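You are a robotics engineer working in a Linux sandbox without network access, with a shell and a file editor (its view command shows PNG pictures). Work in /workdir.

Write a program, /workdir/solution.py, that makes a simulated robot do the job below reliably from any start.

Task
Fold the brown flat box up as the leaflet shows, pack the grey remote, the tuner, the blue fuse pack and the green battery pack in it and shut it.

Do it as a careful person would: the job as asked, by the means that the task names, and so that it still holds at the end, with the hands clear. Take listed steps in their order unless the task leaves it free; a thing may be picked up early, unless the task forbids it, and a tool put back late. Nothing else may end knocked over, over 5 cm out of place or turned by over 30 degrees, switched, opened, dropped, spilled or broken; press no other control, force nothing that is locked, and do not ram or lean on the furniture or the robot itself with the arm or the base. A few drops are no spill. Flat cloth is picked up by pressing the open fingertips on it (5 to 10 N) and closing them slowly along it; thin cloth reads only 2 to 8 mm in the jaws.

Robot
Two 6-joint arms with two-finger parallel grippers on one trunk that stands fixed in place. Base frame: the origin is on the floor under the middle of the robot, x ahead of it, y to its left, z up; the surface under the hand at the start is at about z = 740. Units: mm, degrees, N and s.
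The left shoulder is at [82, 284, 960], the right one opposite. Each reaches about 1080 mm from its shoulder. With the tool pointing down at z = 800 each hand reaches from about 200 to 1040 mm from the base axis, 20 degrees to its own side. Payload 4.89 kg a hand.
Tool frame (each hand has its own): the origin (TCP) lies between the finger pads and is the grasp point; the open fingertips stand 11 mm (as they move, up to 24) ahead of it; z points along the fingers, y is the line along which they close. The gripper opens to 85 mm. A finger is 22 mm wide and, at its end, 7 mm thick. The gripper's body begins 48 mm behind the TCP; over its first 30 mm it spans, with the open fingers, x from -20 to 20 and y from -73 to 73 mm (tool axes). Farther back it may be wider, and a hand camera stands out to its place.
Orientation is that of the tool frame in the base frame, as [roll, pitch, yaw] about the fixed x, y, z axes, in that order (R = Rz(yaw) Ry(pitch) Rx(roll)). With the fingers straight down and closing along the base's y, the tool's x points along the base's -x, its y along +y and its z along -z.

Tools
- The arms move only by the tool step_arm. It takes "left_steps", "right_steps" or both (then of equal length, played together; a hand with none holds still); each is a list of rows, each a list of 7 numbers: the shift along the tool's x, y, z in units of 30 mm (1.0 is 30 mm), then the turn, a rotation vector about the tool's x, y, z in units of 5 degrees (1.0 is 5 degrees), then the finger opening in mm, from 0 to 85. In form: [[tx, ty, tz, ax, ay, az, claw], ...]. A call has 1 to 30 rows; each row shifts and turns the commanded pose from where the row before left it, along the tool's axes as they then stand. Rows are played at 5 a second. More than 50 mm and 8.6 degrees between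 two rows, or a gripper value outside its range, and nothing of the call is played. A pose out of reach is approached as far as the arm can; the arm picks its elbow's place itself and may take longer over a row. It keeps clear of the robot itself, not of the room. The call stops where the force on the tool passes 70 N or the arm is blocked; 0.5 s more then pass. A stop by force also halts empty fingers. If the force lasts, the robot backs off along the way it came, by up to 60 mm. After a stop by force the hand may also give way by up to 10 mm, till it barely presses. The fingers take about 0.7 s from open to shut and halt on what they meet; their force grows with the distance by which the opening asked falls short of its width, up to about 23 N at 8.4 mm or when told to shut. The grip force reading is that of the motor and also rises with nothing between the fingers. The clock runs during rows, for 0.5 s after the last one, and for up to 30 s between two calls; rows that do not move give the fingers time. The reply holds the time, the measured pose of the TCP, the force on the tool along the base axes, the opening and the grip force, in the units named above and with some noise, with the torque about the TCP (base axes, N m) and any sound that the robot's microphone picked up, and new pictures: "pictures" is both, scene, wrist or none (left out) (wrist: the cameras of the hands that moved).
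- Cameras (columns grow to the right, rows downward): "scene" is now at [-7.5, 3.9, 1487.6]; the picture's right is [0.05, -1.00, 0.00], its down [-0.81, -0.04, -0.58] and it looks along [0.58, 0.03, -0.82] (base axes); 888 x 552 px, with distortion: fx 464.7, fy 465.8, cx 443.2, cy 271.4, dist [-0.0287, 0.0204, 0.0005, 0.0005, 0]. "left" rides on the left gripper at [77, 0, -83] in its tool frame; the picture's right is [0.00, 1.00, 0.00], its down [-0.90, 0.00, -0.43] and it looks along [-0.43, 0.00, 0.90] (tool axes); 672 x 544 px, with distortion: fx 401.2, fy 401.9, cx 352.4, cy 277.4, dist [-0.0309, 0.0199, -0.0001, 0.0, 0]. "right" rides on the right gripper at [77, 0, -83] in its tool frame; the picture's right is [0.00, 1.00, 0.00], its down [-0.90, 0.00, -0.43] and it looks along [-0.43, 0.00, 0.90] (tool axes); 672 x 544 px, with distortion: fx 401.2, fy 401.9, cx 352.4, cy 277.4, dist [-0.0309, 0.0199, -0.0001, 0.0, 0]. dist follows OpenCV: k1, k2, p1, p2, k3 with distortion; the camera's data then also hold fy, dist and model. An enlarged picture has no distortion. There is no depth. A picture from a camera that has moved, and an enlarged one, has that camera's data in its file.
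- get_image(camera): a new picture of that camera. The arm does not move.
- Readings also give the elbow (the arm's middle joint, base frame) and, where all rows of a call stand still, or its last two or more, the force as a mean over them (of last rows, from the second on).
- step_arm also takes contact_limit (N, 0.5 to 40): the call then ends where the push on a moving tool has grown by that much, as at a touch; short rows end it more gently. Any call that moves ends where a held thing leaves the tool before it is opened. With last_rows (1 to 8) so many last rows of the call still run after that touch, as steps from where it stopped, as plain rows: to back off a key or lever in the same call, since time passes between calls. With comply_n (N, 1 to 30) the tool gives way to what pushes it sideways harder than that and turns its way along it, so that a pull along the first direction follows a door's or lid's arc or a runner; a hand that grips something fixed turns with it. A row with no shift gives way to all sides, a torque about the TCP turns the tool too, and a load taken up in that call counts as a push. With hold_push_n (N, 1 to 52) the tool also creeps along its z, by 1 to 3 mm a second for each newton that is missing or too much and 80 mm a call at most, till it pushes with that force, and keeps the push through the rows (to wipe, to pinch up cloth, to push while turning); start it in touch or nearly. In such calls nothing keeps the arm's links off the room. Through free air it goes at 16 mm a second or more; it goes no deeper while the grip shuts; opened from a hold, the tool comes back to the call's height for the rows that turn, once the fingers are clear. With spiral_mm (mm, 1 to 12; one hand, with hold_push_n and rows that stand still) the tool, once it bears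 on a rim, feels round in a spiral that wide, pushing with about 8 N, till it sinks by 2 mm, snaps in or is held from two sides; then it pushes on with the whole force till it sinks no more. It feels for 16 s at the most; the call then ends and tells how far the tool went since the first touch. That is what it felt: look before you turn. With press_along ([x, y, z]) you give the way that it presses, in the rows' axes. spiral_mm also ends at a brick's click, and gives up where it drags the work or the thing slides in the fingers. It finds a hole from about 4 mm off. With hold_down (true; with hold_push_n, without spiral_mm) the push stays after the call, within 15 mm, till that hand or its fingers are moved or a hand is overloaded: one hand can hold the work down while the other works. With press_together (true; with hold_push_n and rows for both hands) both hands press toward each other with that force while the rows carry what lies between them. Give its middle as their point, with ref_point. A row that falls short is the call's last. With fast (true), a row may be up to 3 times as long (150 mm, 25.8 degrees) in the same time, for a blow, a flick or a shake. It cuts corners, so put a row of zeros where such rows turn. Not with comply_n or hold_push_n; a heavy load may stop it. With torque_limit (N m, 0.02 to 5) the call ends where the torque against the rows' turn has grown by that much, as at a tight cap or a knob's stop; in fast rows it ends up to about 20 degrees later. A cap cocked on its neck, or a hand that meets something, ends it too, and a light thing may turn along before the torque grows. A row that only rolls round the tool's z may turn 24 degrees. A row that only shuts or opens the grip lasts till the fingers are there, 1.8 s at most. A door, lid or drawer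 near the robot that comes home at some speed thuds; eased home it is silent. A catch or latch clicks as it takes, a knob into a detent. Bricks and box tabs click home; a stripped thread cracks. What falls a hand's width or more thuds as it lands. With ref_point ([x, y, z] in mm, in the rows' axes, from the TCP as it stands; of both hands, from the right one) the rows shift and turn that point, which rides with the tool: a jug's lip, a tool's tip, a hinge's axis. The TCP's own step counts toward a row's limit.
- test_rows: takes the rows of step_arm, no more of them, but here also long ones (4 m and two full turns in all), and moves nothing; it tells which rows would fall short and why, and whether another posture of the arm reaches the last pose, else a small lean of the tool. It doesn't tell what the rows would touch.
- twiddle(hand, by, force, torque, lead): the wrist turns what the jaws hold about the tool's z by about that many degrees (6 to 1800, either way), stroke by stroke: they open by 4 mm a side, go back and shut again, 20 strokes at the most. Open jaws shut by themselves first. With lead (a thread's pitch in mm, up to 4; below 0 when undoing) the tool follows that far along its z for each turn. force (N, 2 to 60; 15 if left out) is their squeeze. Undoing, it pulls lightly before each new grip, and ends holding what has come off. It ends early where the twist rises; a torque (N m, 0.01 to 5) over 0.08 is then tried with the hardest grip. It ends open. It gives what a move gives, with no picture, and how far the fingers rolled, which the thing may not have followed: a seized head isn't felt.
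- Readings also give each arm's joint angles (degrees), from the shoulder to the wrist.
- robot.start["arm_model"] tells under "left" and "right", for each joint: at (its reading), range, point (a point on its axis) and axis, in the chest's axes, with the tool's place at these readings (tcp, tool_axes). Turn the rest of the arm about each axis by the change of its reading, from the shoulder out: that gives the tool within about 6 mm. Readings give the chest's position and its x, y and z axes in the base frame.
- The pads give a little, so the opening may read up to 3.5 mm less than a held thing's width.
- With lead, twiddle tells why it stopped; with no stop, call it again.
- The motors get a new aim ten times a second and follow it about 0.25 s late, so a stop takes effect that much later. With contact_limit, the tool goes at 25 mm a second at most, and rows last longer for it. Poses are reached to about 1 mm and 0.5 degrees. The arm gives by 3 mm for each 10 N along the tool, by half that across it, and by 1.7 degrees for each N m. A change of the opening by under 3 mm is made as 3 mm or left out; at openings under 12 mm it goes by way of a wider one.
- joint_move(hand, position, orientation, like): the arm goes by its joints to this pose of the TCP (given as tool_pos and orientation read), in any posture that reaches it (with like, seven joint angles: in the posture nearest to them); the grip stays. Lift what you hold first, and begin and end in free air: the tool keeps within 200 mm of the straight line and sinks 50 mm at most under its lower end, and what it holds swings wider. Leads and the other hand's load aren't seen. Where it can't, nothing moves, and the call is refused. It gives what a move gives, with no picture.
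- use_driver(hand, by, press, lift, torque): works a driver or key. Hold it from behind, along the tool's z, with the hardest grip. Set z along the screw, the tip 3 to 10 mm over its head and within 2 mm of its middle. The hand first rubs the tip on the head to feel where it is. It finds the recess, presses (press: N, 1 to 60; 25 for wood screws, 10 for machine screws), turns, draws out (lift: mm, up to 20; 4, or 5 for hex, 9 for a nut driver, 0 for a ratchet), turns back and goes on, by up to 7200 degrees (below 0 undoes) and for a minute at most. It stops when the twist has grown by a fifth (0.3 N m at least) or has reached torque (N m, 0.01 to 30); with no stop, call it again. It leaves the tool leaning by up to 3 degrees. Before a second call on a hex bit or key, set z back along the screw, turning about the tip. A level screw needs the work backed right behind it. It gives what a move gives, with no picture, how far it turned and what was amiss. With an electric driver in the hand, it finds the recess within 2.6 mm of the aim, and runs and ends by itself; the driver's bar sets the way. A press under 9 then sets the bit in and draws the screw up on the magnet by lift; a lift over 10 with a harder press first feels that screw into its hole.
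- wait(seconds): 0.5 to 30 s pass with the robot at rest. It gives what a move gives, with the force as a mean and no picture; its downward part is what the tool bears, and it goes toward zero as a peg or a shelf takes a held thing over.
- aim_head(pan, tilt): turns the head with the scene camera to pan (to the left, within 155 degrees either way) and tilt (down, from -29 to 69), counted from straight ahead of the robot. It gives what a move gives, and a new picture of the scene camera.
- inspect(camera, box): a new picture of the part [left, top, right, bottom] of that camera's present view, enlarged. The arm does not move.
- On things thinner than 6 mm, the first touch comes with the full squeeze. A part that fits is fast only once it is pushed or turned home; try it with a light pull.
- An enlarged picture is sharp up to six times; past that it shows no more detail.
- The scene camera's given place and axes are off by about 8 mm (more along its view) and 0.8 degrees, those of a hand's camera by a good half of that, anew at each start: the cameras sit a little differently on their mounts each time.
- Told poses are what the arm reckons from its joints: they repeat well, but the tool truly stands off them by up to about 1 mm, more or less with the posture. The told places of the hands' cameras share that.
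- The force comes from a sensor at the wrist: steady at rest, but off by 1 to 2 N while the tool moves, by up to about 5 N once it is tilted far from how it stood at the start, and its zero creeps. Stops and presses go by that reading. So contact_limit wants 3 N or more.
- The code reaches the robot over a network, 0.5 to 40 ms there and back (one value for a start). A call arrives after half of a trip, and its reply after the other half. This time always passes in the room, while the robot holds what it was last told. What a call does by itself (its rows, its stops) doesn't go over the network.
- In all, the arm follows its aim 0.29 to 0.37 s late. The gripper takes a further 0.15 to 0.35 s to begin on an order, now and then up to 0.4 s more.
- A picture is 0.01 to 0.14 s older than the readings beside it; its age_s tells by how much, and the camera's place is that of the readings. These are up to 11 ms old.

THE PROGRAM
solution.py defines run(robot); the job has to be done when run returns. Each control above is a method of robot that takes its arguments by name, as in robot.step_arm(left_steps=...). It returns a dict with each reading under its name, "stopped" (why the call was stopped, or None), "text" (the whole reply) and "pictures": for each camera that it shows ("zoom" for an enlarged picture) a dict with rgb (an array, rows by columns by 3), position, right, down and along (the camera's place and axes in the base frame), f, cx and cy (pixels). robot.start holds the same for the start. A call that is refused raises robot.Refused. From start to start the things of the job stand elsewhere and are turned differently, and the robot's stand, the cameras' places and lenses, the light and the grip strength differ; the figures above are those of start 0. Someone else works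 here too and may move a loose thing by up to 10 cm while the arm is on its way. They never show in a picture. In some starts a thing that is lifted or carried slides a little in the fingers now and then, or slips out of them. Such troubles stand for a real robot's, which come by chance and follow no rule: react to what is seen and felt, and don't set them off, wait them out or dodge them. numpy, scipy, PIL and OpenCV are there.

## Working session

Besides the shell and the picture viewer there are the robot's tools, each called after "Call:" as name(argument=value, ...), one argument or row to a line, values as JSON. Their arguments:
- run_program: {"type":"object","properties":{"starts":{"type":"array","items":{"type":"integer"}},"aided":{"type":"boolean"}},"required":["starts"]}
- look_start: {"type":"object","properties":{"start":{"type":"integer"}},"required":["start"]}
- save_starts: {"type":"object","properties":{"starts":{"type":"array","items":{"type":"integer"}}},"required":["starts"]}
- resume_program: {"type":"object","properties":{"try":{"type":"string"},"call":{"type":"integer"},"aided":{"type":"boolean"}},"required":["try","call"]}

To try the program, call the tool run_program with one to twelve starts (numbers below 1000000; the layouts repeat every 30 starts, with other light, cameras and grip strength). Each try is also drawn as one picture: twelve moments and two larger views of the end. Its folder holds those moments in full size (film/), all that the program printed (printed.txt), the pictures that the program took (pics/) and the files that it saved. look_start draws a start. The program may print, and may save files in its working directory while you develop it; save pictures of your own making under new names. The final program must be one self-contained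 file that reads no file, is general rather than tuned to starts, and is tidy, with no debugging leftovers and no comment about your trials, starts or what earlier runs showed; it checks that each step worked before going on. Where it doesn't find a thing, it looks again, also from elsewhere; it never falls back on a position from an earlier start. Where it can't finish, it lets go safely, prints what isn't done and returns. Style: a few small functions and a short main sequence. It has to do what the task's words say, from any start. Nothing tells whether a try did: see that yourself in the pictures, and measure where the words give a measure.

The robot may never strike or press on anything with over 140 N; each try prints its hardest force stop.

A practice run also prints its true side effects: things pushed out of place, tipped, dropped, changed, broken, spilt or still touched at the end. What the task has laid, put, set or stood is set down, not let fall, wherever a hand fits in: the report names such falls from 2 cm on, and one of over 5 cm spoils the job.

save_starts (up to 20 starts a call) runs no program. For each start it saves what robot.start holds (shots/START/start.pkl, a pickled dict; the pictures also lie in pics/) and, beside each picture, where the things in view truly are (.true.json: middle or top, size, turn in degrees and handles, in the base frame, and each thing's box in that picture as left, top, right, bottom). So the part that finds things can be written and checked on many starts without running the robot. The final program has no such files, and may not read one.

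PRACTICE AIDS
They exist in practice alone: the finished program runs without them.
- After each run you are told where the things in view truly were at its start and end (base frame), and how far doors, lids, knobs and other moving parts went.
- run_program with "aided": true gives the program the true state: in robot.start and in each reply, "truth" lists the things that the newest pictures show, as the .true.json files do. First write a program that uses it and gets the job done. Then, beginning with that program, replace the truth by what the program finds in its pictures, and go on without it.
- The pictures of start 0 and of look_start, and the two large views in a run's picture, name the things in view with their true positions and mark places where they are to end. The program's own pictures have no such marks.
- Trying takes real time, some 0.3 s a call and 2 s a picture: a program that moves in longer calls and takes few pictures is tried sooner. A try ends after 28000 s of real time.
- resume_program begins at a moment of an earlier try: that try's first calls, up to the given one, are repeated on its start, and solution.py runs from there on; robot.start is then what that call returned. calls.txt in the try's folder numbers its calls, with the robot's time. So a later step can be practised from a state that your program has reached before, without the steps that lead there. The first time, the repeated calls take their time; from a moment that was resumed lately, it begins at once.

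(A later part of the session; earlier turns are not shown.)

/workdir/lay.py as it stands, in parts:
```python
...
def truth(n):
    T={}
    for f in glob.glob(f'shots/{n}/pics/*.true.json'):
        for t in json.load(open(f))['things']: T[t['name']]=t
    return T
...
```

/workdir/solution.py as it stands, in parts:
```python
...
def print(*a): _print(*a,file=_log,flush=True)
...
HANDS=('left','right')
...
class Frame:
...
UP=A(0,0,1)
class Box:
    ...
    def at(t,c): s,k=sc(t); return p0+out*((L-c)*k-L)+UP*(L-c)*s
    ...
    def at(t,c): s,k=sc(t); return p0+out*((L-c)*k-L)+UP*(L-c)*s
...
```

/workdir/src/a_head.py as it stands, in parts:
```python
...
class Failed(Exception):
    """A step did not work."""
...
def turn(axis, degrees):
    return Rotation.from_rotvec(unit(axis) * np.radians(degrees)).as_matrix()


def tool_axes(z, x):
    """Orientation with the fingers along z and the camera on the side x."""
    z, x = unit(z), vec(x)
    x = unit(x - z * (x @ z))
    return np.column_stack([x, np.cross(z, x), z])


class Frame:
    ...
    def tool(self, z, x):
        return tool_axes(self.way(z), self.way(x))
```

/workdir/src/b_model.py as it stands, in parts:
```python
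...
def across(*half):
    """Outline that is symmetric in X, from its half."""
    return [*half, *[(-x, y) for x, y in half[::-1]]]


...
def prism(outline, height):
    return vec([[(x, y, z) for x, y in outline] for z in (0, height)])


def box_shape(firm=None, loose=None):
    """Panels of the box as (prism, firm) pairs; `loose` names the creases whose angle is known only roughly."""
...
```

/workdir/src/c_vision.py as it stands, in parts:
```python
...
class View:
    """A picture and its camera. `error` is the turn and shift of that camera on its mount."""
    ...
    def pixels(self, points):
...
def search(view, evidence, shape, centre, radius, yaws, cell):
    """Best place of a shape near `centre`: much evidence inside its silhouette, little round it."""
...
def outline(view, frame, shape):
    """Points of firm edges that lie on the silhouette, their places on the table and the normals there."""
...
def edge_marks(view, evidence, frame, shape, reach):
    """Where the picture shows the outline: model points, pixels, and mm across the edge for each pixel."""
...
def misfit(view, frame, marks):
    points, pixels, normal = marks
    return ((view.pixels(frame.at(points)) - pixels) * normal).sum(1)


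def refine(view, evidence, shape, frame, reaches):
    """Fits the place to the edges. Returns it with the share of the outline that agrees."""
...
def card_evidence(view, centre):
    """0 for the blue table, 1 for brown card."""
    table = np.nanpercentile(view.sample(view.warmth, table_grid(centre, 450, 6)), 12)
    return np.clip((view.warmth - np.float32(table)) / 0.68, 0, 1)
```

```bash
cd /workdir && for r in 021 023 024 025; do echo "== $r"; awk '/^def run/,0' runs/${r}_start0/solution.py; done; sed -n '/^def front_up/,/^def ear_pose/p' runs/021_start0/solution.py | tail -12
```

```text
== 021
def run(robot):
    g=Rig(robot); B=true_box(g); F,L=B.F,B.L
    g.cmd[L]=(g.pose(L)[0]-A(4,.5,19.2),g.cmd[L][1],0); g.cmd[F]=(*g.cmd[F][:2],0)
    h=B.F; out=B.d(0,-1,0); R=B.ori([0,0,-1],[0,-1,0])
    edge_lift(g,h,B.p(0,-138,0),out,48,R,B.L)
    def at(u,z): return (tcp(B.p(0,-86.5-u-11,z),R),)
    g.mv(h,at(106,30),at(106,4)); g.mv(h,*[at(*q) for q in ((97,4),(91,16),(83,31),(72,45),(55,61),(37,68))],step=6)
    for a in (72,84,96,108,116,124,132):
        s,k=sc(a); g.mv(h,at(76*k,76*s),step=6); look(g,f'a{a}')
    look(g,'end',B.p(0,-70,30),130)
    g.mv(h,at(-30,90),at(0,120)); look(g,'rest',B.p(0,-70,30),130)
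== 023
def run(robot):
    g=Rig(robot); B=true_box(g); F,L=B.F,B.L
    g.cmd[L]=(g.pose(L)[0]-A(4,.5,19.2),g.cmd[L][1],0); g.cmd[F]=(*g.cmd[F][:2],0)
    g.mv(F,(g.cmd[F][0]+B.d(0,-50,10),))
    roll(g,B,True)
    g.mv(F,(None,None,30),settle=2); lift_hand(g,F); look(g,'rolled',B.p(0,-30,20))
== 024
def run(robot):
    g=Rig(robot); B=true_box(g); F,L=B.F,B.L
    g.cmd[L]=(g.pose(L)[0]-A(1,2,14),g.cmd[L][1],0); g.cmd[F]=(g.pose(F)[0]-A(1,-1.5,2),g.cmd[F][1],12)
    for d in (3,3,2):
        g.go(**{L:(g.cmd[L][0]-UP*d,),F:(g.cmd[F][0]-UP*d*.5,)},step=3,settle=1); look(g,f'press {d} gap={g.r[F+"_finger_gap"]} z={B.inv(g.pose(L)[0])[2]-TIP:.1f}')
    g.mv(F,(None,None,0),settle=2); look(g,f'shut gap={g.r[F+"_finger_gap"]}',B.p(0,-80,40),150)
    g.mv(F,(None,None,70),settle=2); look(g,'opened'); lift_hand(g,L); look(g,'free',B.p(0,-80,40),150); lift_hand(g,F); look(g,'rolled',B.p(0,-30,20))
== 025
def run(robot):
    g=Rig(robot); B=true_box(g); F,L=B.F,B.L
    g.cmd[L]=(g.pose(L)[0]-A(1,2,14),g.cmd[L][1],0); g.cmd[F]=(g.pose(F)[0]-A(1,-1.5,2),g.cmd[F][1],12)
    g.mv(F,(None,None,0),settle=2)
    for d in (-4,-3,-3,-3,4,4,4,4):
        g.go(**{L:(g.cmd[L][0]-UP*d,)},step=4,settle=1); look(g,f'press {d} gap={g.r[F+"_finger_gap"]} z={B.inv(g.pose(L)[0])[2]-TIP:.1f}')
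    g.mv(F,(None,None,70),settle=2); look(g,'opened'); lift_hand(g,L); look(g,'free'); lift_hand(g,F); look(g,'rolled',B.p(0,-30,20))
def front_up(g,B,X=0):
    h=B.F; out=B.d(0,-1,0); R=B.ori([0,0,-1],[0,-1,0])
    edge_lift(g,h,B.p(X,-138,0),out,48,R,B.L); look(g,'curled')
    def at(u,z): return (tcp(B.p(X,-86.5-u-11,z),R),)
    g.mv(h,at(106,30),at(106,4)); g.mv(h,*[at(*q) for q in ((97,4),(91,16),(83,31),(72,45))],step=6); look(g,'chain')
    g.mv(h,at(55,61),at(37,65),step=6); look(g,'chain')
    g.mv(h,at(21,62),at(10,48),at(2,38),step=8,settle=3); look(g,'wall up',B.p(0,-80,30),150)
    g.mv(h,at(45,36),at(75,36),at(85,110))
def ear_pose(B,sx,sy,R,t):
```

```bash
cd /workdir && cat > src/d_arms.py <<'EOF'
# ---------------------------------------------------------------- moving

TIP = 23.6                       # shut fingertips ahead of the TCP
STIFFNESS = vec(4.5, 4.5, 2.9)   # N for each mm that an aim lies inside what the hand touches
DOWN = tool_axes(-UP, (-1, 0, 0))


def tip_at(point, axes, opening=0):
    """Waypoint with the middle of the shut fingertips at `point`."""
    return point - axes[:, 2] * TIP, axes, opening


def tip_against(point, normal, axes):
    """Waypoint with the rim of the shut fingertips touching a face at `point`."""
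    return tip_at(point + normal * (11 * abs(axes[:, 0] @ normal) + 7 * abs(axes[:, 1] @ normal)), axes)


def shifted(waypoint, shift):
    return waypoint[0] + shift, *waypoint[1:]


def fingers_ahead(opening):
    """How far the fingertips stand ahead of the TCP at this opening."""
    return TIP - 0.906 * (56.94 - np.sqrt(57.15 ** 2 - (opening / 2 - 4.9) ** 2))


def plan_rows(aims, paths, step):
    """Rows that take the hands through their waypoints together, and the aims that each row reaches."""
    aims, plan = dict(aims), []
    for i in range(max(map(len, paths.values()))):
        goals = {hand: path[min(i, len(path) - 1)] for hand, path in paths.items()}
        shifts = {hand: goal[0] - aims[hand][0] for hand, goal in goals.items()}
        turns = {hand: Rotation.from_matrix(aims[hand][1].T @ goal[1]).as_rotvec() for hand, goal in goals.items()}
        count = int(max(max(np.linalg.norm(shifts[h]) / step, np.degrees(np.linalg.norm(turns[h])) / 8) for h in paths) + 0.999) or 1
        for _ in range(count):
            rows = {}
            for hand, goal in goals.items():
                (place, axes, _), shift, twist = aims[hand], shifts[hand] / count, turns[hand] / count
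                rows[hand + '_steps'] = [*map(float, (*(shift @ axes / 30), *(np.degrees(twist) / 5), goal[2]))]
                aims[hand] = place + shift, axes @ Rotation.from_rotvec(twist).as_matrix(), goal[2]
            plan.append((rows, dict(aims), i))
    return plan


class Arms:
    """The robot, with each hand's aim (place, axes, opening) and each camera's error."""

    def __init__(self, robot):
        self.robot, self.reading, self.clicks = robot, robot.start, 0
        self.aims = {hand: (*self.pose(hand), min(85, self.gap(hand))) for hand in HANDS}
        self.zero = {hand: np.zeros(3) for hand in HANDS}
        self.errors = {camera: np.zeros(6) for camera in ('scene', *HANDS)}

    def pose(self, hand):
        angles = self.reading[hand + '_orientation']
        return vec(self.reading[hand + '_tool_pos']), Rotation.from_euler('xyz', angles, degrees=True).as_matrix()

    def gap(self, hand):
        return self.reading[hand + '_finger_gap']

    def force(self, hand):
        return vec(self.reading[hand + '_force']) - self.zero[hand]

    def tare(self, hand):
        self.zero[hand] = vec(self.reading[hand + '_force'])

    def note(self, reading):
        self.reading = reading
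        self.clicks += reading['text'].count('click')

    def wait(self, seconds):
        self.note(self.robot.wait(seconds=seconds))

    def move_both(self, paths, step=30, settle=0, **options):
        """Plays the paths. Returns why they were cut short, or None."""
        paths = {hand: [*path, *path[-1:] * settle] for hand, path in paths.items()}
        plan = plan_rows(self.aims, paths, step)
        for first in range(0, len(plan), 30):
            part = plan[first:first + 30]
            self.note(self.robot.step_arm(**{key: [rows[key] for rows, _, _ in part] for key in part[0][0]}, **options))
            self.aims, stopped = part[-1][1], self.reading['stopped']
            if stopped:
                self.aims = {hand: (*self.pose(hand), self.aims[hand][2]) for hand in HANDS}
                if not options and 'left the tool' not in stopped:
                    raise Failed(stopped)
                return stopped
        return None

    def move(self, hand, *path, **options):
        return self.move_both({hand: path}, **options)

    def nudge(self, hand, shift, **options):
        return self.move(hand, shifted(self.aims[hand], shift), **options)

    def grip(self, hand, opening, settle=1):
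        return self.move(hand, (*self.aims[hand][:2], opening), settle=settle)

    def press(self, hand, force):
        """Shifts the aim of a hand that is in touch until it feels `force`."""
        for _ in range(4):
            missing = force - self.force(hand)
            if np.abs(missing).max() < 3:
                return
            self.nudge(hand, -missing / STIFFNESS, step=6, settle=1)

    def push(self, hand, way, newtons, step=3.0):
        """Creeps along `way` until the hand pushes that hard. Tells whether it does."""
        for _ in range(8):
            missing = newtons + self.force(hand) @ way
            if abs(missing) < max(1, newtons * 0.15):
                break
            self.nudge(hand, way * np.clip(missing / 2.8, -step, step), settle=1)
        return -self.force(hand) @ way > newtons / 2

    def rise(self, *hands, height=140):
        """Takes the load off the hands and lifts their TCPs straight up to `height` above the table."""
        paths = {}
        for hand in hands:
            here = self.pose(hand)[0], *self.aims[hand][1:]
            paths[hand] = [shifted(here, UP * 6), shifted(here, UP * max(8, TABLE + height - here[0][2]))]
        self.move_both(paths)

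    def park(self):
        self.rise(*HANDS, height=200)
        self.move_both({hand: [(vec(580, side * 340, TABLE + 330), DOWN, 0)] for hand, side in zip(HANDS, (1, -1))}, step=45)

    def view(self, camera):
        return View(self.robot.get_image(camera=camera)['pictures'][camera], self.errors[camera])

    def close_view(self, box, margin):
        """Enlarged picture of the scene camera round the box."""
        whole = View(self.robot.start['pictures']['scene'], self.errors['scene'])
        corners = whole.pixels(box.at(prism(across((150 + margin, -190 - margin), (150 + margin, 340 + margin)), 60))).reshape(-1, 2)
        crop = np.clip([corners.min(0), corners.max(0)], 0, whole.warmth.shape[::-1]).astype(int)
        return View(self.robot.inspect(camera='scene', box=crop.ravel().tolist())['pictures']['zoom'], self.errors['scene'])


EOF
cat > src/e_find.py <<'EOF'
# ---------------------------------------------------------------- finding the box

FLAT = box_shape()


def fit_box(view, shape, centre, radius, yaws):
    evidence = card_evidence(view, centre)
    score, box = search(view, evidence, shape, centre, radius, yaws, 4)
    return (*refine(view, evidence, shape, box, (12, 5, 2.5)), score)


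def fit_blank(view):
    """Looks for the flat blank anywhere in reach and returns None where the picture does not show it."""
    box, _, score = fit_box(view, FLAT, vec(650, 0), 400, range(0, 360, 3))
    return box if score > 0.5 else None


def find_blank(arms):
    arms.park()
    for camera in ('scene', *HANDS):
        box = fit_blank(arms.view(camera))
        if box:
            return box
    raise Failed('the flat box is not to be seen')


def adjust_cameras(arms, views, box):
    """Fits the blank's place and all camera errors to the blank's outline in several pictures."""
    evidence = [card_evidence(view, box.origin) for view in views]
    places = [fit_box(view, FLAT, box.origin, 60, box.place[2] + np.arange(-4, 5, 2))[0] for view in views]
    spread = np.concatenate([np.repeat((0.014, 8), 3), *[np.repeat((0.008, 4), 3)] * 2])

    def misfits(values):
        for error, value in zip(arms.errors.values(), (values[3:] * spread).reshape(3, 6)):
            error[:] = value
        return np.concatenate([*[misfit(view, Frame(*values[:3]), mark) for view, mark in zip(views, marks)], values[3:] * 2])
    values = np.append(places[-1].place, np.zeros(18))
    for reach, tolerance in ((6, 10), (4, 1), (2.5, 0.5)):
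        marks = [edge_marks(view, e, place, FLAT, reach) for view, e, place in zip(views, evidence, places)]
        values = least_squares(misfits, values, loss='soft_l1', f_scale=tolerance).x
        misfits(values)
        places = [Frame(*values[:3])] * len(views)
    shares = [np.sum(np.abs(misfit(view, places[0], mark)) < 1.5) / len(outline(view, places[0], FLAT)[0])
              for view, mark in zip(views, marks)]
    return places[0], shares


def calibrate(arms):
    """Measures the flat blank with all cameras and so learns how they sit on their mounts."""
    for _ in range(3):
        box = find_blank(arms)
        front, lid = box.front_hand, box.lid_hand
        views = [arms.close_view(box, 60)]
        for x, front_side, lid_side in ((-70, (-1, 0, 0), (-1, 0, 0)), (-20, (0, -1, 0), (0, 1, 0))):
            arms.move_both({front: [(box.at(x, -90, 230), box.tool(-UP, front_side), 85)],
                            lid: [(box.at(x, 240, 230), box.tool(-UP, lid_side), 85)]}, step=45, settle=2)
            views += [arms.view(hand) for hand in HANDS]
        box, shares = adjust_cameras(arms, views, box)
        if min(shares) > 0.15:
            return box, views[0]
    raise Failed('the flat box could not be measured')


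EOF
cat > src/z_dev.py <<'EOF'
# ================================================================ dev
import json, time, builtins
np.set_printoptions(precision=1, suppress=True, linewidth=200)
_log = open('log.txt', 'w')
def log(*a): builtins.print(*a, file=_log, flush=True)
class Spy:
    def __init__(s, robot):
        s.r = robot; s.start = robot.start; s.Refused = robot.Refused; s.calls = 0; s.truth = {}; s.time = robot.start.get('time', 0); s.see(robot.start)
    def see(s, r):
        s.time = r.get('time', s.time)
        for t in r.get('truth') or []: s.truth[t['name'].replace('brown flat box ', '')] = dict(t, time=s.time, call=s.calls)
        if r.get('stopped'): log('STOP', s.calls, s.time, r['stopped'][:90])
        for l in r.get('text', '').split('\n'):
            if 'heard' in l: log('HEARD', s.time, l)
        return r
    def __getattr__(s, k):
        def f(**kw):
            s.calls += 1
            return s.see(getattr(s.r, k)(**kw))
        return f
def true_place(spy):
    """sub-mm place from all flat parts"""
    b = spy.truth['brown flat box']; return vec(*b['centre'][:2], b['yaw'])
def angles(arms, tag='', zoom=None, half=170):
    spy = arms.robot
    if zoom is None: spy.get_image(camera='scene')
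    else:
        v = View(spy.start['pictures']['scene'], arms.errors['scene']); u, w = v.pixels(zoom); h = 465 * half / np.linalg.norm(zoom - v.camera()[1])
        spy.inspect(camera='scene', box=[int(max(0, u - h)), int(max(0, w - h * .62)), int(min(888, u + h)), int(min(552, w + h * .62))])
    sh = lambda k: ''.join(w[0].upper() if w in ('left', 'right') else w[:2] for w in k.split())
    b = spy.truth.get('brown flat box', {})
    log(tag, f'#{spy.calls} t={spy.time}', 'R', arms.force('right'), 'L', arms.force('left'), f"gaps {arms.gap('right')} {arms.gap('left')}",
        ' '.join(f"{sh(k)}={t['now']}" for k, t in sorted(spy.truth.items()) if abs(t.get('now', 0)) > .9 and t['call'] == spy.calls), b.get('centre'), b.get('yaw'), b.get('tilt'))
EOF
cat > src/m1.py <<'EOF'
def run(robot):
    spy = Spy(robot); arms = Arms(spy)
    global adjust_cameras
    old = adjust_cameras
    def adjust_cameras(*a):
        r = old(*a); log('shares', np.round(r[1], 2).tolist()); return r
    t = time.time(); box, view = calibrate(arms)
    log('box', box.place, 'true', true_place(spy), 'errors', [(np.degrees(e[:3]).round(2).tolist(), e[3:]) for e in arms.errors.values()], spy.time, time.time() - t)
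    arms.park(); arms.view('scene'); arms.close_view(box, 260)
    for pair in (('grey remote', 'blue fuse pack'), ('tuner', 'green battery pack')):
        paths = {}
        for name, hand in zip(pair, HANDS[::-1]):
            t = spy.truth[name]; c = vec(t['centre']); a = turn(UP, t['yaw'] + (90 if t['size'][1] > t['size'][0] else 0))[:, 0]
            if a @ vec(-1, .5 if hand == 'left' else -.5, 0) < 0: a = -a
            paths[hand] = [(vec(c[0], c[1], TABLE + 280), tool_axes(-UP, a), 85), (vec(c[0], c[1], TABLE + 120) + a * 20, tool_axes(-UP, a), 85)]
        try: arms.move_both(paths, step=45, settle=2)
        except Failed as e: log('failed', e)
        for h in HANDS: arms.view(h); log(h, arms.pose(h)[0] - paths[h][-1][0], arms.reading[h + '_joint angles'])
        arms.rise(*HANDS, height=280)
    log('done', spy.time)
EOF
cat > b.sh <<'EOF'
#!/bin/bash
cd /workdir; cat $(for f in "$@"; do ls src/$f*.py; done) > solution.py; python3 -m py_compile solution.py
EOF
./b.sh a_ b_ c_ d_ e_ z_ m1
```

```text
(no output)
```

Call:
run_program(
  starts=[1,11,16,26],
  aided=true,
)

```text
start 1: the program ran to its end; ended at 29 s after 22 calls; force stops 0; side effects: none; picture: runs/039_start1/film.png
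truly, at the start (base frame, mm): brown flat box middle [569.0, 18.0, 741.0], turned -8.0 degrees; grey remote middle [551.0, -241.0, 749.0], turned 0.0 degrees; brown flat box inside top [569.0, 20.0, 743.0], turned -8.0 degrees; tuner middle [760.0, -211.0, 748.0], turned 33.0 degrees; blue fuse pack middle [686.0, 387.0, 751.0], turned -179.0 degrees; green battery pack middle [791.0, 367.0, 749.0], turned -146.0 degrees; brown flat box lid middle [599.0, 232.0, 741.0], turned to 0.0 degrees (shut 90.0, open 0.0); brown flat box lid flap middle [613.0, 332.0, 741.0], turned to 0.0 degrees (shut 90.0, open 0.0); brown flat box left lid wing middle [485.0, 251.0, 741.0], turned to 0.0 degrees (shut 90.0, open 0.0); brown flat box right lid wing middle [714.0, 219.0, 741.0], turned to 0.0 degrees (shut 90.0, open 0.0); brown flat box back wall middle [584.0, 128.0, 741.0], turned to -0.0 degrees (shut 90.0, open 0.0); brown flat box inner wall middle [546.0, -146.0, 741.0], turned to -0.0 degrees (shut 90.0, open 0.0); brown flat box right front ear middle [677.0, -111.0, 741.0], turned to -0.0 degrees (shut 90.0, open 0.0); brown flat box wall top middle [550.0, -119.0, 741.0], turned to -0.0 degrees (shut 90.0, open 0.0); brown flat box left back ear middle [460.0, 144.0, 741.0], turned to 0.0 degrees (shut 90.0, open 0.0); brown flat box front wall middle [553.0, -92.0, 741.0], turned to -0.0 degrees (shut 90.0, open 0.0)
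truly, at the end (base frame, mm): brown flat box middle [569.0, 18.0, 741.0], turned -8.0 degrees; grey remote middle [551.0, -241.0, 749.0], turned 0.0 degrees; brown flat box inside top [569.0, 20.0, 743.0], turned -8.0 degrees; tuner middle [760.0, -211.0, 748.0], turned 33.0 degrees; blue fuse pack middle [686.0, 387.0, 751.0], turned -179.0 degrees; green battery pack middle [791.0, 367.0, 749.0], turned -146.0 degrees; brown flat box right front ear middle [677.0, -111.0, 741.0], turned to -0.0 degrees (shut 90.0, open 0.0); brown flat box right lid wing middle [714.0, 219.0, 741.0], turned to 0.0 degrees (shut 90.0, open 0.0); brown flat box lid flap middle [613.0, 332.0, 741.0], turned to 0.0 degrees (shut 90.0, open 0.0); leaflet middle [888.0, 99.0, 873.0], turned -93.0 degrees; brown flat box right side middle [693.0, 1.0, 741.0], turned to 0.0 degrees (shut 90.0, open 0.0); brown flat box inner wall middle [546.0, -146.0, 741.0], turned to -0.0 degrees (shut 90.0, open 0.0); brown flat box wall top middle [550.0, -119.0, 741.0], turned to -0.0 degrees (shut 90.0, open 0.0); brown flat box lid middle [599.0, 232.0, 741.0], turned to 0.0 degrees (shut 90.0, open 0.0); brown flat box front wall middle [553.0, -92.0, 741.0], turned to -0.0 degrees (shut 90.0, open 0.0); brown flat box right back ear middle [708.0, 110.0, 741.0], turned to 0.0 degrees (shut 90.0, open 0.0)
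truly, parts that move: brown flat box lid turns from 90 (shut) to 0 (open) degrees: 0 at the start, 0 to 0 on the way, 0 at the end; brown flat box lid flap turns from 90 (shut) to 0 (open) degrees: 0 at the start, 0 to 0 on the way, 0 at the end; brown flat box left lid wing turns from 90 (shut) to 0 (open) degrees: 0 at the start, 0 to 0 on the way, 0 at the end; brown flat box right lid wing turns from 90 (shut) to 0 (open) degrees: 0 at the start, 0 to 0 on the way, 0 at the end; brown flat box back wall turns from 90 (shut) to 0 (open) degrees: -0 at the start, -0 to -0 on the way, -0 at the end; brown flat box inner wall turns from 90 (shut) to 0 (open) degrees: -0 at the start, -0 to -0 on the way, -0 at the end; brown flat box right front ear turns from 90 (shut) to 0 (open) degrees: -0 at the start, -0 to -0 on the way, -0 at the end; brown flat box wall top turns from 90 (shut) to 0 (open) degrees: -0 at the start, -0 to -0 on the way, -0 at the end

start 11: the program ran to its end; ended at 25 s after 22 calls; force stops 0; side effects: none; picture: runs/039_start11/film.png
truly, at the start (base frame, mm): brown flat box middle [699.0, 107.0, 741.0], turned 151.0 degrees; grey remote middle [630.0, -419.0, 749.0], turned 0.0 degrees; brown flat box inside top [698.0, 106.0, 743.0], turned 151.0 degrees; tuner middle [783.0, -364.0, 748.0], turned -29.0 degrees; blue fuse pack middle [952.0, 263.0, 751.0], turned 36.0 degrees; green battery pack middle [579.0, 347.0, 749.0], turned 46.0 degrees; brown flat box right front ear middle [645.0, 267.0, 741.0], turned to -0.0 degrees (shut 90.0, open 0.0); brown flat box inner wall middle [780.0, 251.0, 741.0], turned to -0.0 degrees (shut 90.0, open 0.0); brown flat box wall top middle [767.0, 228.0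, 741.0], turned to -0.0 degrees (shut 90.0, open 0.0); brown flat box lid flap middle [543.0, -169.0, 741.0], turned to 0.0 degrees (shut 90.0, open 0.0); brown flat box front wall middle [753.0, 204.0, 741.0], turned to -0.0 degrees (shut 90.0, open 0.0); brown flat box right side middle [589.0, 169.0, 741.0], turned to 0.0 degrees (shut 90.0, open 0.0); brown flat box lid middle [592.0, -81.0, 741.0], turned to 0.0 degrees (shut 90.0, open 0.0); brown flat box right lid wing middle [490.0, -27.0, 741.0], turned to 0.0 degrees (shut 90.0, open 0.0); brown flat box left lid wing middle [691.0, -141.0, 741.0], turned to 0.0 degrees (shut 90.0, open 0.0); brown flat box back wall middle [644.0, 11.0, 741.0], turned to -0.0 degrees (shut 90.0, open 0.0)
truly, at the end (base frame, mm): brown flat box middle [699.0, 107.0, 741.0], turned 151.0 degrees; grey remote middle [630.0, -419.0, 749.0], turned 0.0 degrees; brown flat box inside top [698.0, 106.0, 743.0], turned 151.0 degrees; tuner middle [783.0, -364.0, 748.0], turned -29.0 degrees; blue fuse pack middle [952.0, 263.0, 751.0], turned 36.0 degrees; green battery pack middle [579.0, 347.0, 749.0], turned 46.0 degrees; brown flat box right front ear middle [645.0, 267.0, 741.0], turned to -0.0 degrees (shut 90.0, open 0.0); brown flat box right side middle [589.0, 169.0, 741.0], turned to 0.0 degrees (shut 90.0, open 0.0); brown flat box inner wall middle [780.0, 251.0, 741.0], turned to -0.0 degrees (shut 90.0, open 0.0); brown flat box wall top middle [767.0, 228.0, 741.0], turned to -0.0 degrees (shut 90.0, open 0.0); brown flat box front wall middle [753.0, 204.0, 741.0], turned to -0.0 degrees (shut 90.0, open 0.0); white plug middle [569.0, 679.0, 746.0], turned 0.0 degrees; black plug middle [614.0, 681.0, 746.0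], turned -180.0 degrees; brown flat box left lid wing middle [691.0, -141.0, 741.0], turned to 0.0 degrees (shut 90.0, open 0.0); brown flat box right back ear middle [535.0, 73.0, 741.0], turned to 0.0 degrees (shut 90.0, open 0.0); yellow plug middle [669.0, 679.0, 746.0], turned 0.0 degrees
truly, parts that move: brown flat box right front ear turns from 90 (shut) to 0 (open) degrees: -0 at the start, -0 to -0 on the way, -0 at the end; brown flat box inner wall turns from 90 (shut) to 0 (open) degrees: -0 at the start, -0 to -0 on the way, -0 at the end; brown flat box wall top turns from 90 (shut) to 0 (open) degrees: -0 at the start, -0 to -0 on the way, -0 at the end; brown flat box lid flap turns from 90 (shut) to 0 (open) degrees: 0 at the start, 0 to 0 on the way, 0 at the end; brown flat box front wall turns from 90 (shut) to 0 (open) degrees: -0 at the start, -0 to -0 on the way, -0 at the end; brown flat box right side turns from 90 (shut) to 0 (open) degrees: 0 at the start, 0 to 0 on the way, 0 at the end; brown flat box lid turns from 90 (shut) to 0 (open) degrees: 0 at the start, 0 to 0 on the way, 0 at the end; brown flat box right lid wing turns from 90 (shut) to 0 (open) degrees: 0 at the start, 0 to 0 on the way, 0 at the end

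start 16: the program ran to its end; ended at 25 s after 22 calls; force stops 0; side effects: none; picture: runs/039_start16/film.png
truly, at the start (base frame, mm): brown flat box middle [761.0, 15.0, 741.0], turned 16.0 degrees; grey remote middle [855.0, -290.0, 749.0], turned -19.0 degrees; brown flat box inside top [760.0, 17.0, 743.0], turned 16.0 degrees; tuner middle [694.0, -336.0, 748.0], turned 87.0 degrees; blue fuse pack middle [951.0, 406.0, 751.0], turned -73.0 degrees; green battery pack middle [663.0, 418.0, 749.0], turned 129.0 degrees; brown flat box lid flap middle [673.0, 320.0, 741.0], turned to 0.0 degrees (shut 90.0, open 0.0); brown flat box lid middle [701.0, 223.0, 741.0], turned to 0.0 degrees (shut 90.0, open 0.0); brown flat box left lid wing middle [589.0, 194.0, 741.0], turned to 0.0 degrees (shut 90.0, open 0.0); brown flat box right lid wing middle [811.0, 258.0, 741.0], turned to 0.0 degrees (shut 90.0, open 0.0); brown flat box left front ear middle [671.0, -127.0, 741.0], turned to -0.0 degrees (shut 90.0, open 0.0); brown flat box back wall middle [730.0, 122.0, 741.0], turned to -0.0 degrees (shut 90.0, open 0.0); brown flat box inner wall middle [806.0, -143.0, 741.0], turned to -0.0 degrees (shut 90.0, open 0.0); brown flat box wall top middle [799.0, -118.0, 741.0], turned to -0.0 degrees (shut 90.0, open 0.0); brown flat box left back ear middle [610.0, 87.0, 741.0], turned to 0.0 degrees (shut 90.0, open 0.0); brown flat box right back ear middle [851.0, 156.0, 741.0], turned to 0.0 degrees (shut 90.0, open 0.0)
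truly, at the end (base frame, mm): brown flat box middle [761.0, 15.0, 741.0], turned 16.0 degrees; grey remote middle [855.0, -290.0, 749.0], turned -19.0 degrees; brown flat box inside top [760.0, 17.0, 743.0], turned 16.0 degrees; tuner middle [694.0, -336.0, 748.0], turned 87.0 degrees; blue fuse pack middle [951.0, 406.0, 751.0], turned -73.0 degrees; green battery pack middle [663.0, 418.0, 749.0], turned 129.0 degrees; brown flat box lid flap middle [673.0, 320.0, 741.0], turned to 0.0 degrees (shut 90.0, open 0.0); brown flat box lid middle [701.0, 223.0, 741.0], turned to 0.0 degrees (shut 90.0, open 0.0); brown flat box left lid wing middle [589.0, 194.0, 741.0], turned to 0.0 degrees (shut 90.0, open 0.0); brown flat box right lid wing middle [811.0, 258.0, 741.0], turned to 0.0 degrees (shut 90.0, open 0.0); brown flat box left front ear middle [671.0, -127.0, 741.0], turned to -0.0 degrees (shut 90.0, open 0.0); brown flat box inner wall middle [806.0, -143.0, 741.0], turned to -0.0 degrees (shut 90.0, open 0.0); brown flat box wall top middle [799.0, -118.0, 741.0], turned to -0.0 degrees (shut 90.0, open 0.0); brown flat box front wall middle [791.0, -91.0, 741.0], turned to -0.0 degrees (shut 90.0, open 0.0); brown flat box back wall middle [730.0, 122.0, 741.0], turned to -0.0 degrees (shut 90.0, open 0.0); brown flat box left back ear middle [610.0, 87.0, 741.0], turned to 0.0 degrees (shut 90.0, open 0.0)
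truly, parts that move: brown flat box lid flap turns from 90 (shut) to 0 (open) degrees: 0 at the start, 0 to 0 on the way, 0 at the end; brown flat box lid turns from 90 (shut) to 0 (open) degrees: 0 at the start, 0 to 0 on the way, 0 at the end; brown flat box left lid wing turns from 90 (shut) to 0 (open) degrees: 0 at the start, 0 to 0 on the way, 0 at the end; brown flat box right lid wing turns from 90 (shut) to 0 (open) degrees: 0 at the start, 0 to 0 on the way, 0 at the end; brown flat box left front ear turns from 90 (shut) to 0 (open) degrees: -0 at the start, -0 to -0 on the way, -0 at the end; brown flat box back wall turns from 90 (shut) to 0 (open) degrees: -0 at the start, -0 to -0 on the way, -0 at the end; brown flat box inner wall turns from 90 (shut) to 0 (open) degrees: -0 at the start, -0 to -0 on the way, -0 at the end; brown flat box wall top turns from 90 (shut) to 0 (open) degrees: -0 at the start, -0 to -0 on the way, -0 at the end

start 26: the program ran to its end; ended at 26 s after 22 calls; force stops 0; side effects: none; picture: runs/039_start26/film.png
truly, at the start (base frame, mm): brown flat box middle [640.0, 15.0, 741.0], turned 26.0 degrees; grey remote middle [547.0, -326.0, 749.0], turned 30.0 degrees; brown flat box inside top [640.0, 17.0, 743.0], turned 26.0 degrees; tuner middle [798.0, -314.0, 748.0], turned 109.0 degrees; blue fuse pack middle [745.0, 303.0, 751.0], turned 103.0 degrees; green battery pack middle [830.0, 306.0, 749.0], turned 105.0 degrees; brown flat box left front ear middle [576.0, -140.0, 741.0], turned to -0.0 degrees (shut 90.0, open 0.0); brown flat box right lid wing middle [650.0, 263.0, 741.0], turned to 0.0 degrees (shut 90.0, open 0.0); brown flat box left side middle [527.0, -39.0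, 741.0], turned to 0.0 degrees (shut 90.0, open 0.0); brown flat box right back ear middle [706.0, 169.0, 741.0], turned to 0.0 degrees (shut 90.0, open 0.0); brown flat box lid middle [547.0, 210.0, 741.0], turned to -0.0 degrees (shut 90.0, open 0.0); brown flat box lid flap middle [503.0, 302.0, 741.0], turned to 0.0 degrees (shut 90.0, open 0.0); brown flat box front wall middle [688.0, -85.0, 741.0], turned to -0.0 degrees (shut 90.0, open 0.0); brown flat box wall top middle [700.0, -109.0, 741.0], turned to -0.0 degrees (shut 90.0, open 0.0); brown flat box inner wall middle [712.0, -134.0, 741.0], turned to -0.0 degrees (shut 90.0, open 0.0); brown flat box back wall middle [593.0, 115.0, 741.0], turned to -0.0 degrees (shut 90.0, open 0.0)
truly, at the end (base frame, mm): brown flat box middle [640.0, 15.0, 741.0], turned 26.0 degrees; grey remote middle [547.0, -326.0, 749.0], turned 30.0 degrees; brown flat box inside top [640.0, 17.0, 743.0], turned 26.0 degrees; tuner middle [798.0, -314.0, 748.0], turned 109.0 degrees; blue fuse pack middle [745.0, 303.0, 751.0], turned 103.0 degrees; green battery pack middle [830.0, 306.0, 749.0], turned 105.0 degrees; brown flat box right lid wing middle [650.0, 263.0, 741.0], turned to 0.0 degrees (shut 90.0, open 0.0); brown flat box inner wall middle [712.0, -134.0, 741.0], turned to -0.0 degrees (shut 90.0, open 0.0); brown flat box right back ear middle [706.0, 169.0, 741.0], turned to 0.0 degrees (shut 90.0, open 0.0); brown flat box wall top middle [700.0, -109.0, 741.0], turned to -0.0 degrees (shut 90.0, open 0.0); leaflet middle [943.0, -49.0, 873.0], turned -90.0 degrees; brown flat box front wall middle [688.0, -85.0, 741.0], turned to -0.0 degrees (shut 90.0, open 0.0); brown flat box right side middle [754.0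, 69.0, 741.0], turned to 0.0 degrees (shut 90.0, open 0.0); brown flat box left front ear middle [576.0, -140.0, 741.0], turned to -0.0 degrees (shut 90.0, open 0.0); brown flat box right front ear middle [802.0, -32.0, 741.0], turned to -0.0 degrees (shut 90.0, open 0.0); brown flat box lid middle [547.0, 210.0, 741.0], turned to -0.0 degrees (shut 90.0, open 0.0)
truly, parts that move: brown flat box left front ear turns from 90 (shut) to 0 (open) degrees: -0 at the start, -0 to -0 on the way, -0 at the end; brown flat box right lid wing turns from 90 (shut) to 0 (open) degrees: 0 at the start, 0 to 0 on the way, 0 at the end; brown flat box left side turns from 90 (shut) to 0 (open) degrees: 0 at the start, 0 to 0 on the way, 0 at the end; brown flat box right back ear turns from 90 (shut) to 0 (open) degrees: 0 at the start, 0 to 0 on the way, 0 at the end; brown flat box lid turns from 90 (shut) to 0 (open) degrees: -0 at the start, -0 to -0 on the way, -0 at the end; brown flat box lid flap turns from 90 (shut) to 0 (open) degrees: 0 at the start, 0 to 0 on the way, 0 at the end; brown flat box front wall turns from 90 (shut) to 0 (open) degrees: -0 at the start, -0 to -0 on the way, -0 at the end; brown flat box wall top turns from 90 (shut) to 0 (open) degrees: -0 at the start, -0 to -0 on the way, -0 at the end
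```

```bash
cd /workdir; for d in $(ls -d runs/*/ | tail -4); do echo $d; ls -l --time-style=full-iso $d/log.txt | cut -c30-70; cat $d/log.txt $d/printed.txt; done
```

```text
runs/039_start1/
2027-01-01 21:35:28.533592139 +0000 runs/
shares [0.89, 0.59, 0.43, 0.72, 0.89]
box [569.4  17.6 352.4] true [569.  18.  -8.] errors [([0.81, 0.92, -0.64], array([ 3.8, 14.5,  0.5])), ([0.3, 0.47, 0.29], array([-3.6,  0.8, -8.8])), ([-0.37, 0.06, -0.42], array([4.9, 2.1, 6.6]))] 9.7 13.144396543502808
left [-0.4  0.5  0.1] [-9.7, 25.5, 0.0, 102.5, 127.8, 89.9, -8.6]
right [-0.2 -0.5  0.2] [2.7, 15.2, 0.0, 118.0, 133.2, 89.8, -87.2]
left [-0.7 -0.  -0.5] [-5.6, 38.2, 0.0, 81.2, 119.2, 90.0, 28.2]
right [-0.5 -0.5 -0.2] [7.4, 39.1, 0.0, 79.6, 118.7, 89.8, 64.4]
done 29.4
runs/039_start11/
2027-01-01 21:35:24.802783380 +0000 runs/
shares [0.77, 0.47, 0.43, 0.59, 0.67]
box [698.4 107.3 150.7] true [699. 107. 151.] errors [([-0.17, 0.01, -0.08], array([-12.5,   2.6,  12.5])), ([-0.29, 0.33, -0.18], array([-5.7, -2.2,  1.1])), ([0.27, -0.18, -0.29], array([-1.3,  0.3, -8.3]))] 9.0 12.817109107971191
left [-20.1  18.6 164.8] [1.1, 67.4, 0.0, 1.1, 68.8, 90.1, 33.6]
right [ -4.4  25.8 164.5] [-13.0, 10.1, 0.0, 96.4, 106.3, 90.0, -95.4]
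left [ 3.4 22.8 -2.6] [-8.0, 15.1, 0.0, 118.7, 134.1, 89.7, 34.4]
right [  2.6 -14.4  20.3] [-8.8, 36.8, 0.0, 80.1, 116.8, 90.3, -62.2]
done 24.6
runs/039_start16/
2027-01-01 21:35:22.265990080 +0000 runs/
shares [0.9, 0.61, 0.5, 0.81, 0.71]
box [760.2  14.9  15.9] true [761.  15.  16.] errors [([0.69, -0.34, -0.36], array([21.6, 10.6, -3.2])), ([0.08, 0.26, 0.34], array([ 8.4,  2.5, -4.2])), ([0.29, -0.14, 0.41], array([0.3, 1.1, 5.3]))] 9.4 12.232096195220947
left [-14.6 -22.4 161.4] [-7.7, 67.7, 0.0, 1.2, 69.2, 90.2, -76.9]
right [  5.7  19.  160.3] [-0.3, 45.4, 0.0, 43.9, 89.1, 90.0, -71.3]
left [ -1.8 -19.1  -1.8] [-12.7, 23.4, 0.0, 106.4, 130.4, 89.8, -60.0]
right [ 1.5  2.6 20. ] [-4.3, 25.5, 0.0, 99.0, 124.7, 90.1, -1.3]
done 24.8
runs/039_start26/
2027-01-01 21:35:26.257572628 +0000 runs/
shares [0.78, 0.48, 0.55, 0.66, 0.58]
box [639.6  14.7  25.8] true [640.  15.  26.] errors [([1.01, -1.09, -0.36], array([13.1, 10.4, 16.8])), ([0.56, 0.31, -0.1], array([ -7.4,   2.5, -13.3])), ([-0.63, 0.17, 0.25], array([ 0.6,  0.4, 13. ]))] 8.7 12.799164772033691
left [0.2 0.6 0.4] [-3.1, 34.7, 0.0, 87.2, 121.9, 90.2, -79.8]
right [-0.4 -0.7 -0.2] [-2.9, 12.2, 0.0, 122.0, 134.1, 89.9, 57.1]
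left [-0.3  0.6  0.6] [-2.9, 44.9, 0.0, 68.9, 113.7, 90.2, -78.1]
right [-0.4 -0.3 -0.5] [-2.7, 39.3, 0.0, 79.3, 118.6, 90.2, -21.8]
done 26.3
```

```bash
cd /workdir && ls && ls src dev && wc -l src/* dev/*.py && cat b.sh && cat src/a_head.py src/b_model.py
```

```text
__pycache__
b.sh
dev
geo.py
l.sh
l2.sh
lay.py
leaf.pkl
pics
runs
sheet.py
shots
solution.py
src
start0
t_find.py
t_leaf.py
t_leaf2.py
top.py
util.py
z.sh
dev:
e1.py
e10.py
e11.py
e12.py
e2.py
e3.py
e4.py
e5.py
e6.py
e7.py
e8.py
e9.py
lib.py
ops.py
ops2.py
ops3.py
ops4.py

src:
a_head.py
b_model.py
c_vision.py
d_arms.py
e_find.py
m1.py
z_dev.py
   66 src/a_head.py
   45 src/b_model.py
  131 src/c_vision.py
  137 src/d_arms.py
   63 src/e_find.py
   20 src/m1.py
   33 src/z_dev.py
   17 dev/e1.py
   12 dev/e10.py
    9 dev/e11.py
    3 dev/e12.py
   27 dev/e2.py
   27 dev/e3.py
   17 dev/e4.py
    4 dev/e5.py
   17 dev/e6.py
    3 dev/e7.py
    6 dev/e8.py
    2 dev/e9.py
   89 dev/lib.py
   79 dev/ops.py
   73 dev/ops2.py
   23 dev/ops3.py
  297 dev/ops4.py
 1200 total
#!/bin/bash
cd /workdir; cat $(for f in "$@"; do ls src/$f*.py; done) > solution.py; python3 -m py_compile solution.py
"""Folds the flat mailer box as its leaflet shows, packs four things into it and shuts it.

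Box frame (mm): origin under the middle of the base, X away from the robot, Y toward the lid.
One hand works from the front end of the box, the other from the lid end.
"""
import cv2
import numpy as np
from scipy.optimize import least_squares
from scipy.spatial import ConvexHull
from scipy.spatial.transform import Rotation

TABLE = 740.0
UP = np.array([0.0, 0.0, 1.0])
HANDS = ('left', 'right')


class Failed(Exception):
    """A step did not work."""


def vec(*values):
    return np.array(values if len(values) > 1 else values[0], float)


def unit(v):
    return vec(v) / np.linalg.norm(v)


def sincos(degrees):
    return np.sin(np.radians(degrees)), np.cos(np.radians(degrees))


def turn(axis, degrees):
    return Rotation.from_rotvec(unit(axis) * np.radians(degrees)).as_matrix()


def tool_axes(z, x):
    """Orientation with the fingers along z and the camera on the side x."""
    z, x = unit(z), vec(x)
    x = unit(x - z * (x @ z))
    return np.column_stack([x, np.cross(z, x), z])


class Frame:
    """A thing's place on the table. Things are symmetric, so X is mirrored to point ahead."""

    def __init__(self, x, y, yaw):
        self.place = vec(x, y, yaw)
        self.origin = vec(x, y, TABLE)
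        mirrored = sincos(yaw)[1] < 0
        self.axes = turn(UP, yaw) * vec(-1 if mirrored else 1, 1, 1)
        self.front_hand, self.lid_hand = HANDS if mirrored else HANDS[::-1]

    def at(self, *point):
        return self.origin + self.way(*point)

    def way(self, *direction):
        return vec(*direction) @ self.axes.T

    def local(self, point):
        return (point - self.origin) @ self.axes

    def tool(self, z, x):
        return tool_axes(self.way(z), self.way(x))


# ---------------------------------------------------------------- shapes

def across(*half):
    """Outline that is symmetric in X, from its half."""
    return [*half, *[(-x, y) for x, y in half[::-1]]]


# name: (parent, point of the crease, direction away from the crease, outline on the flat blank)
MIDDLE_PANELS = {
    'base': (None, (0, 0), (0, 1), across((101.5, -86.5), (101.5, 86.5))),
    'front': ('base', (0, -86.5), (0, -1), across((101.5, -86.5), (101.5, -134.6))),
    'wall top': ('front', (0, -134.6), (0, -1), across((97.5, -134.6), (97.5, -141.5))),
    'inner wall': ('wall top', (0, -141.5), (0, -1), across((97, -141.5), (95, -186))),
    'back': ('base', (0, 86.5), (0, 1), across((101.5, 86.5), (101.5, 134.6))),
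    'lid': ('back', (0, 134.6), (0, 1), across((97, 134.6), (97, 297.6))),
    'flap': ('lid', (0, 297.6), (0, 1), across((91.5, 297.6), (80, 336.8))),
}
PAIRED_PANELS = {
    'side': ('base', (101.5, 0), (1, 0), [(101.5, -83.2), (149.6, -83.2), (149.6, 83.2), (101.5, 83.2)]),
    'front ear': ('side', (0, -83.2), (0, -1),
                  [(102.7, -83.2), (148.2, -83.2), (148.2, -122), (139, -141.6), (102.7, -141.6)]),
    'back ear': ('side', (0, 83.2), (0, 1),
                 [(102.7, 83.2), (148.2, 83.2), (148.2, 115.5), (138, 137.2), (102.7, 137.2)]),
    'wing': ('lid', (97, 0), (1, 0),
             [(97, 139.5), (108, 142.5), (117, 150.5), (126, 162), (137.5, 183), (137.5, 276), (97, 292)]),
}


def prism(outline, height):
    return vec([[(x, y, z) for x, y in outline] for z in (0, height)])


def box_shape(firm=None, loose=None):
    """Panels of the box as (prism, firm) pairs; `loose` names the creases whose angle is known only roughly."""
    angles, frames, shape = {**(firm or {}), **(loose or {})}, {None: (np.eye(3), np.zeros(3), True)}, []
    for name, (parent, crease, out, outline) in {**MIDDLE_PANELS, **PAIRED_PANELS}.items():
        fold, crease = turn(np.cross((*out, 0), UP), angles.get(name, 0)), vec(*crease, 1.5)
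        axes, shift, known = frames[parent]
        axes, shift = axes @ fold, shift + axes @ (crease - fold @ crease)
        frames[name] = axes, shift, known and name not in (loose or {})
        solid = prism(outline, 3) @ axes.T + shift
        shape += [(solid * (sign, 1, 1), frames[name][2]) for sign in ((1, -1) if name in PAIRED_PANELS else (1,))]
    return shape
```

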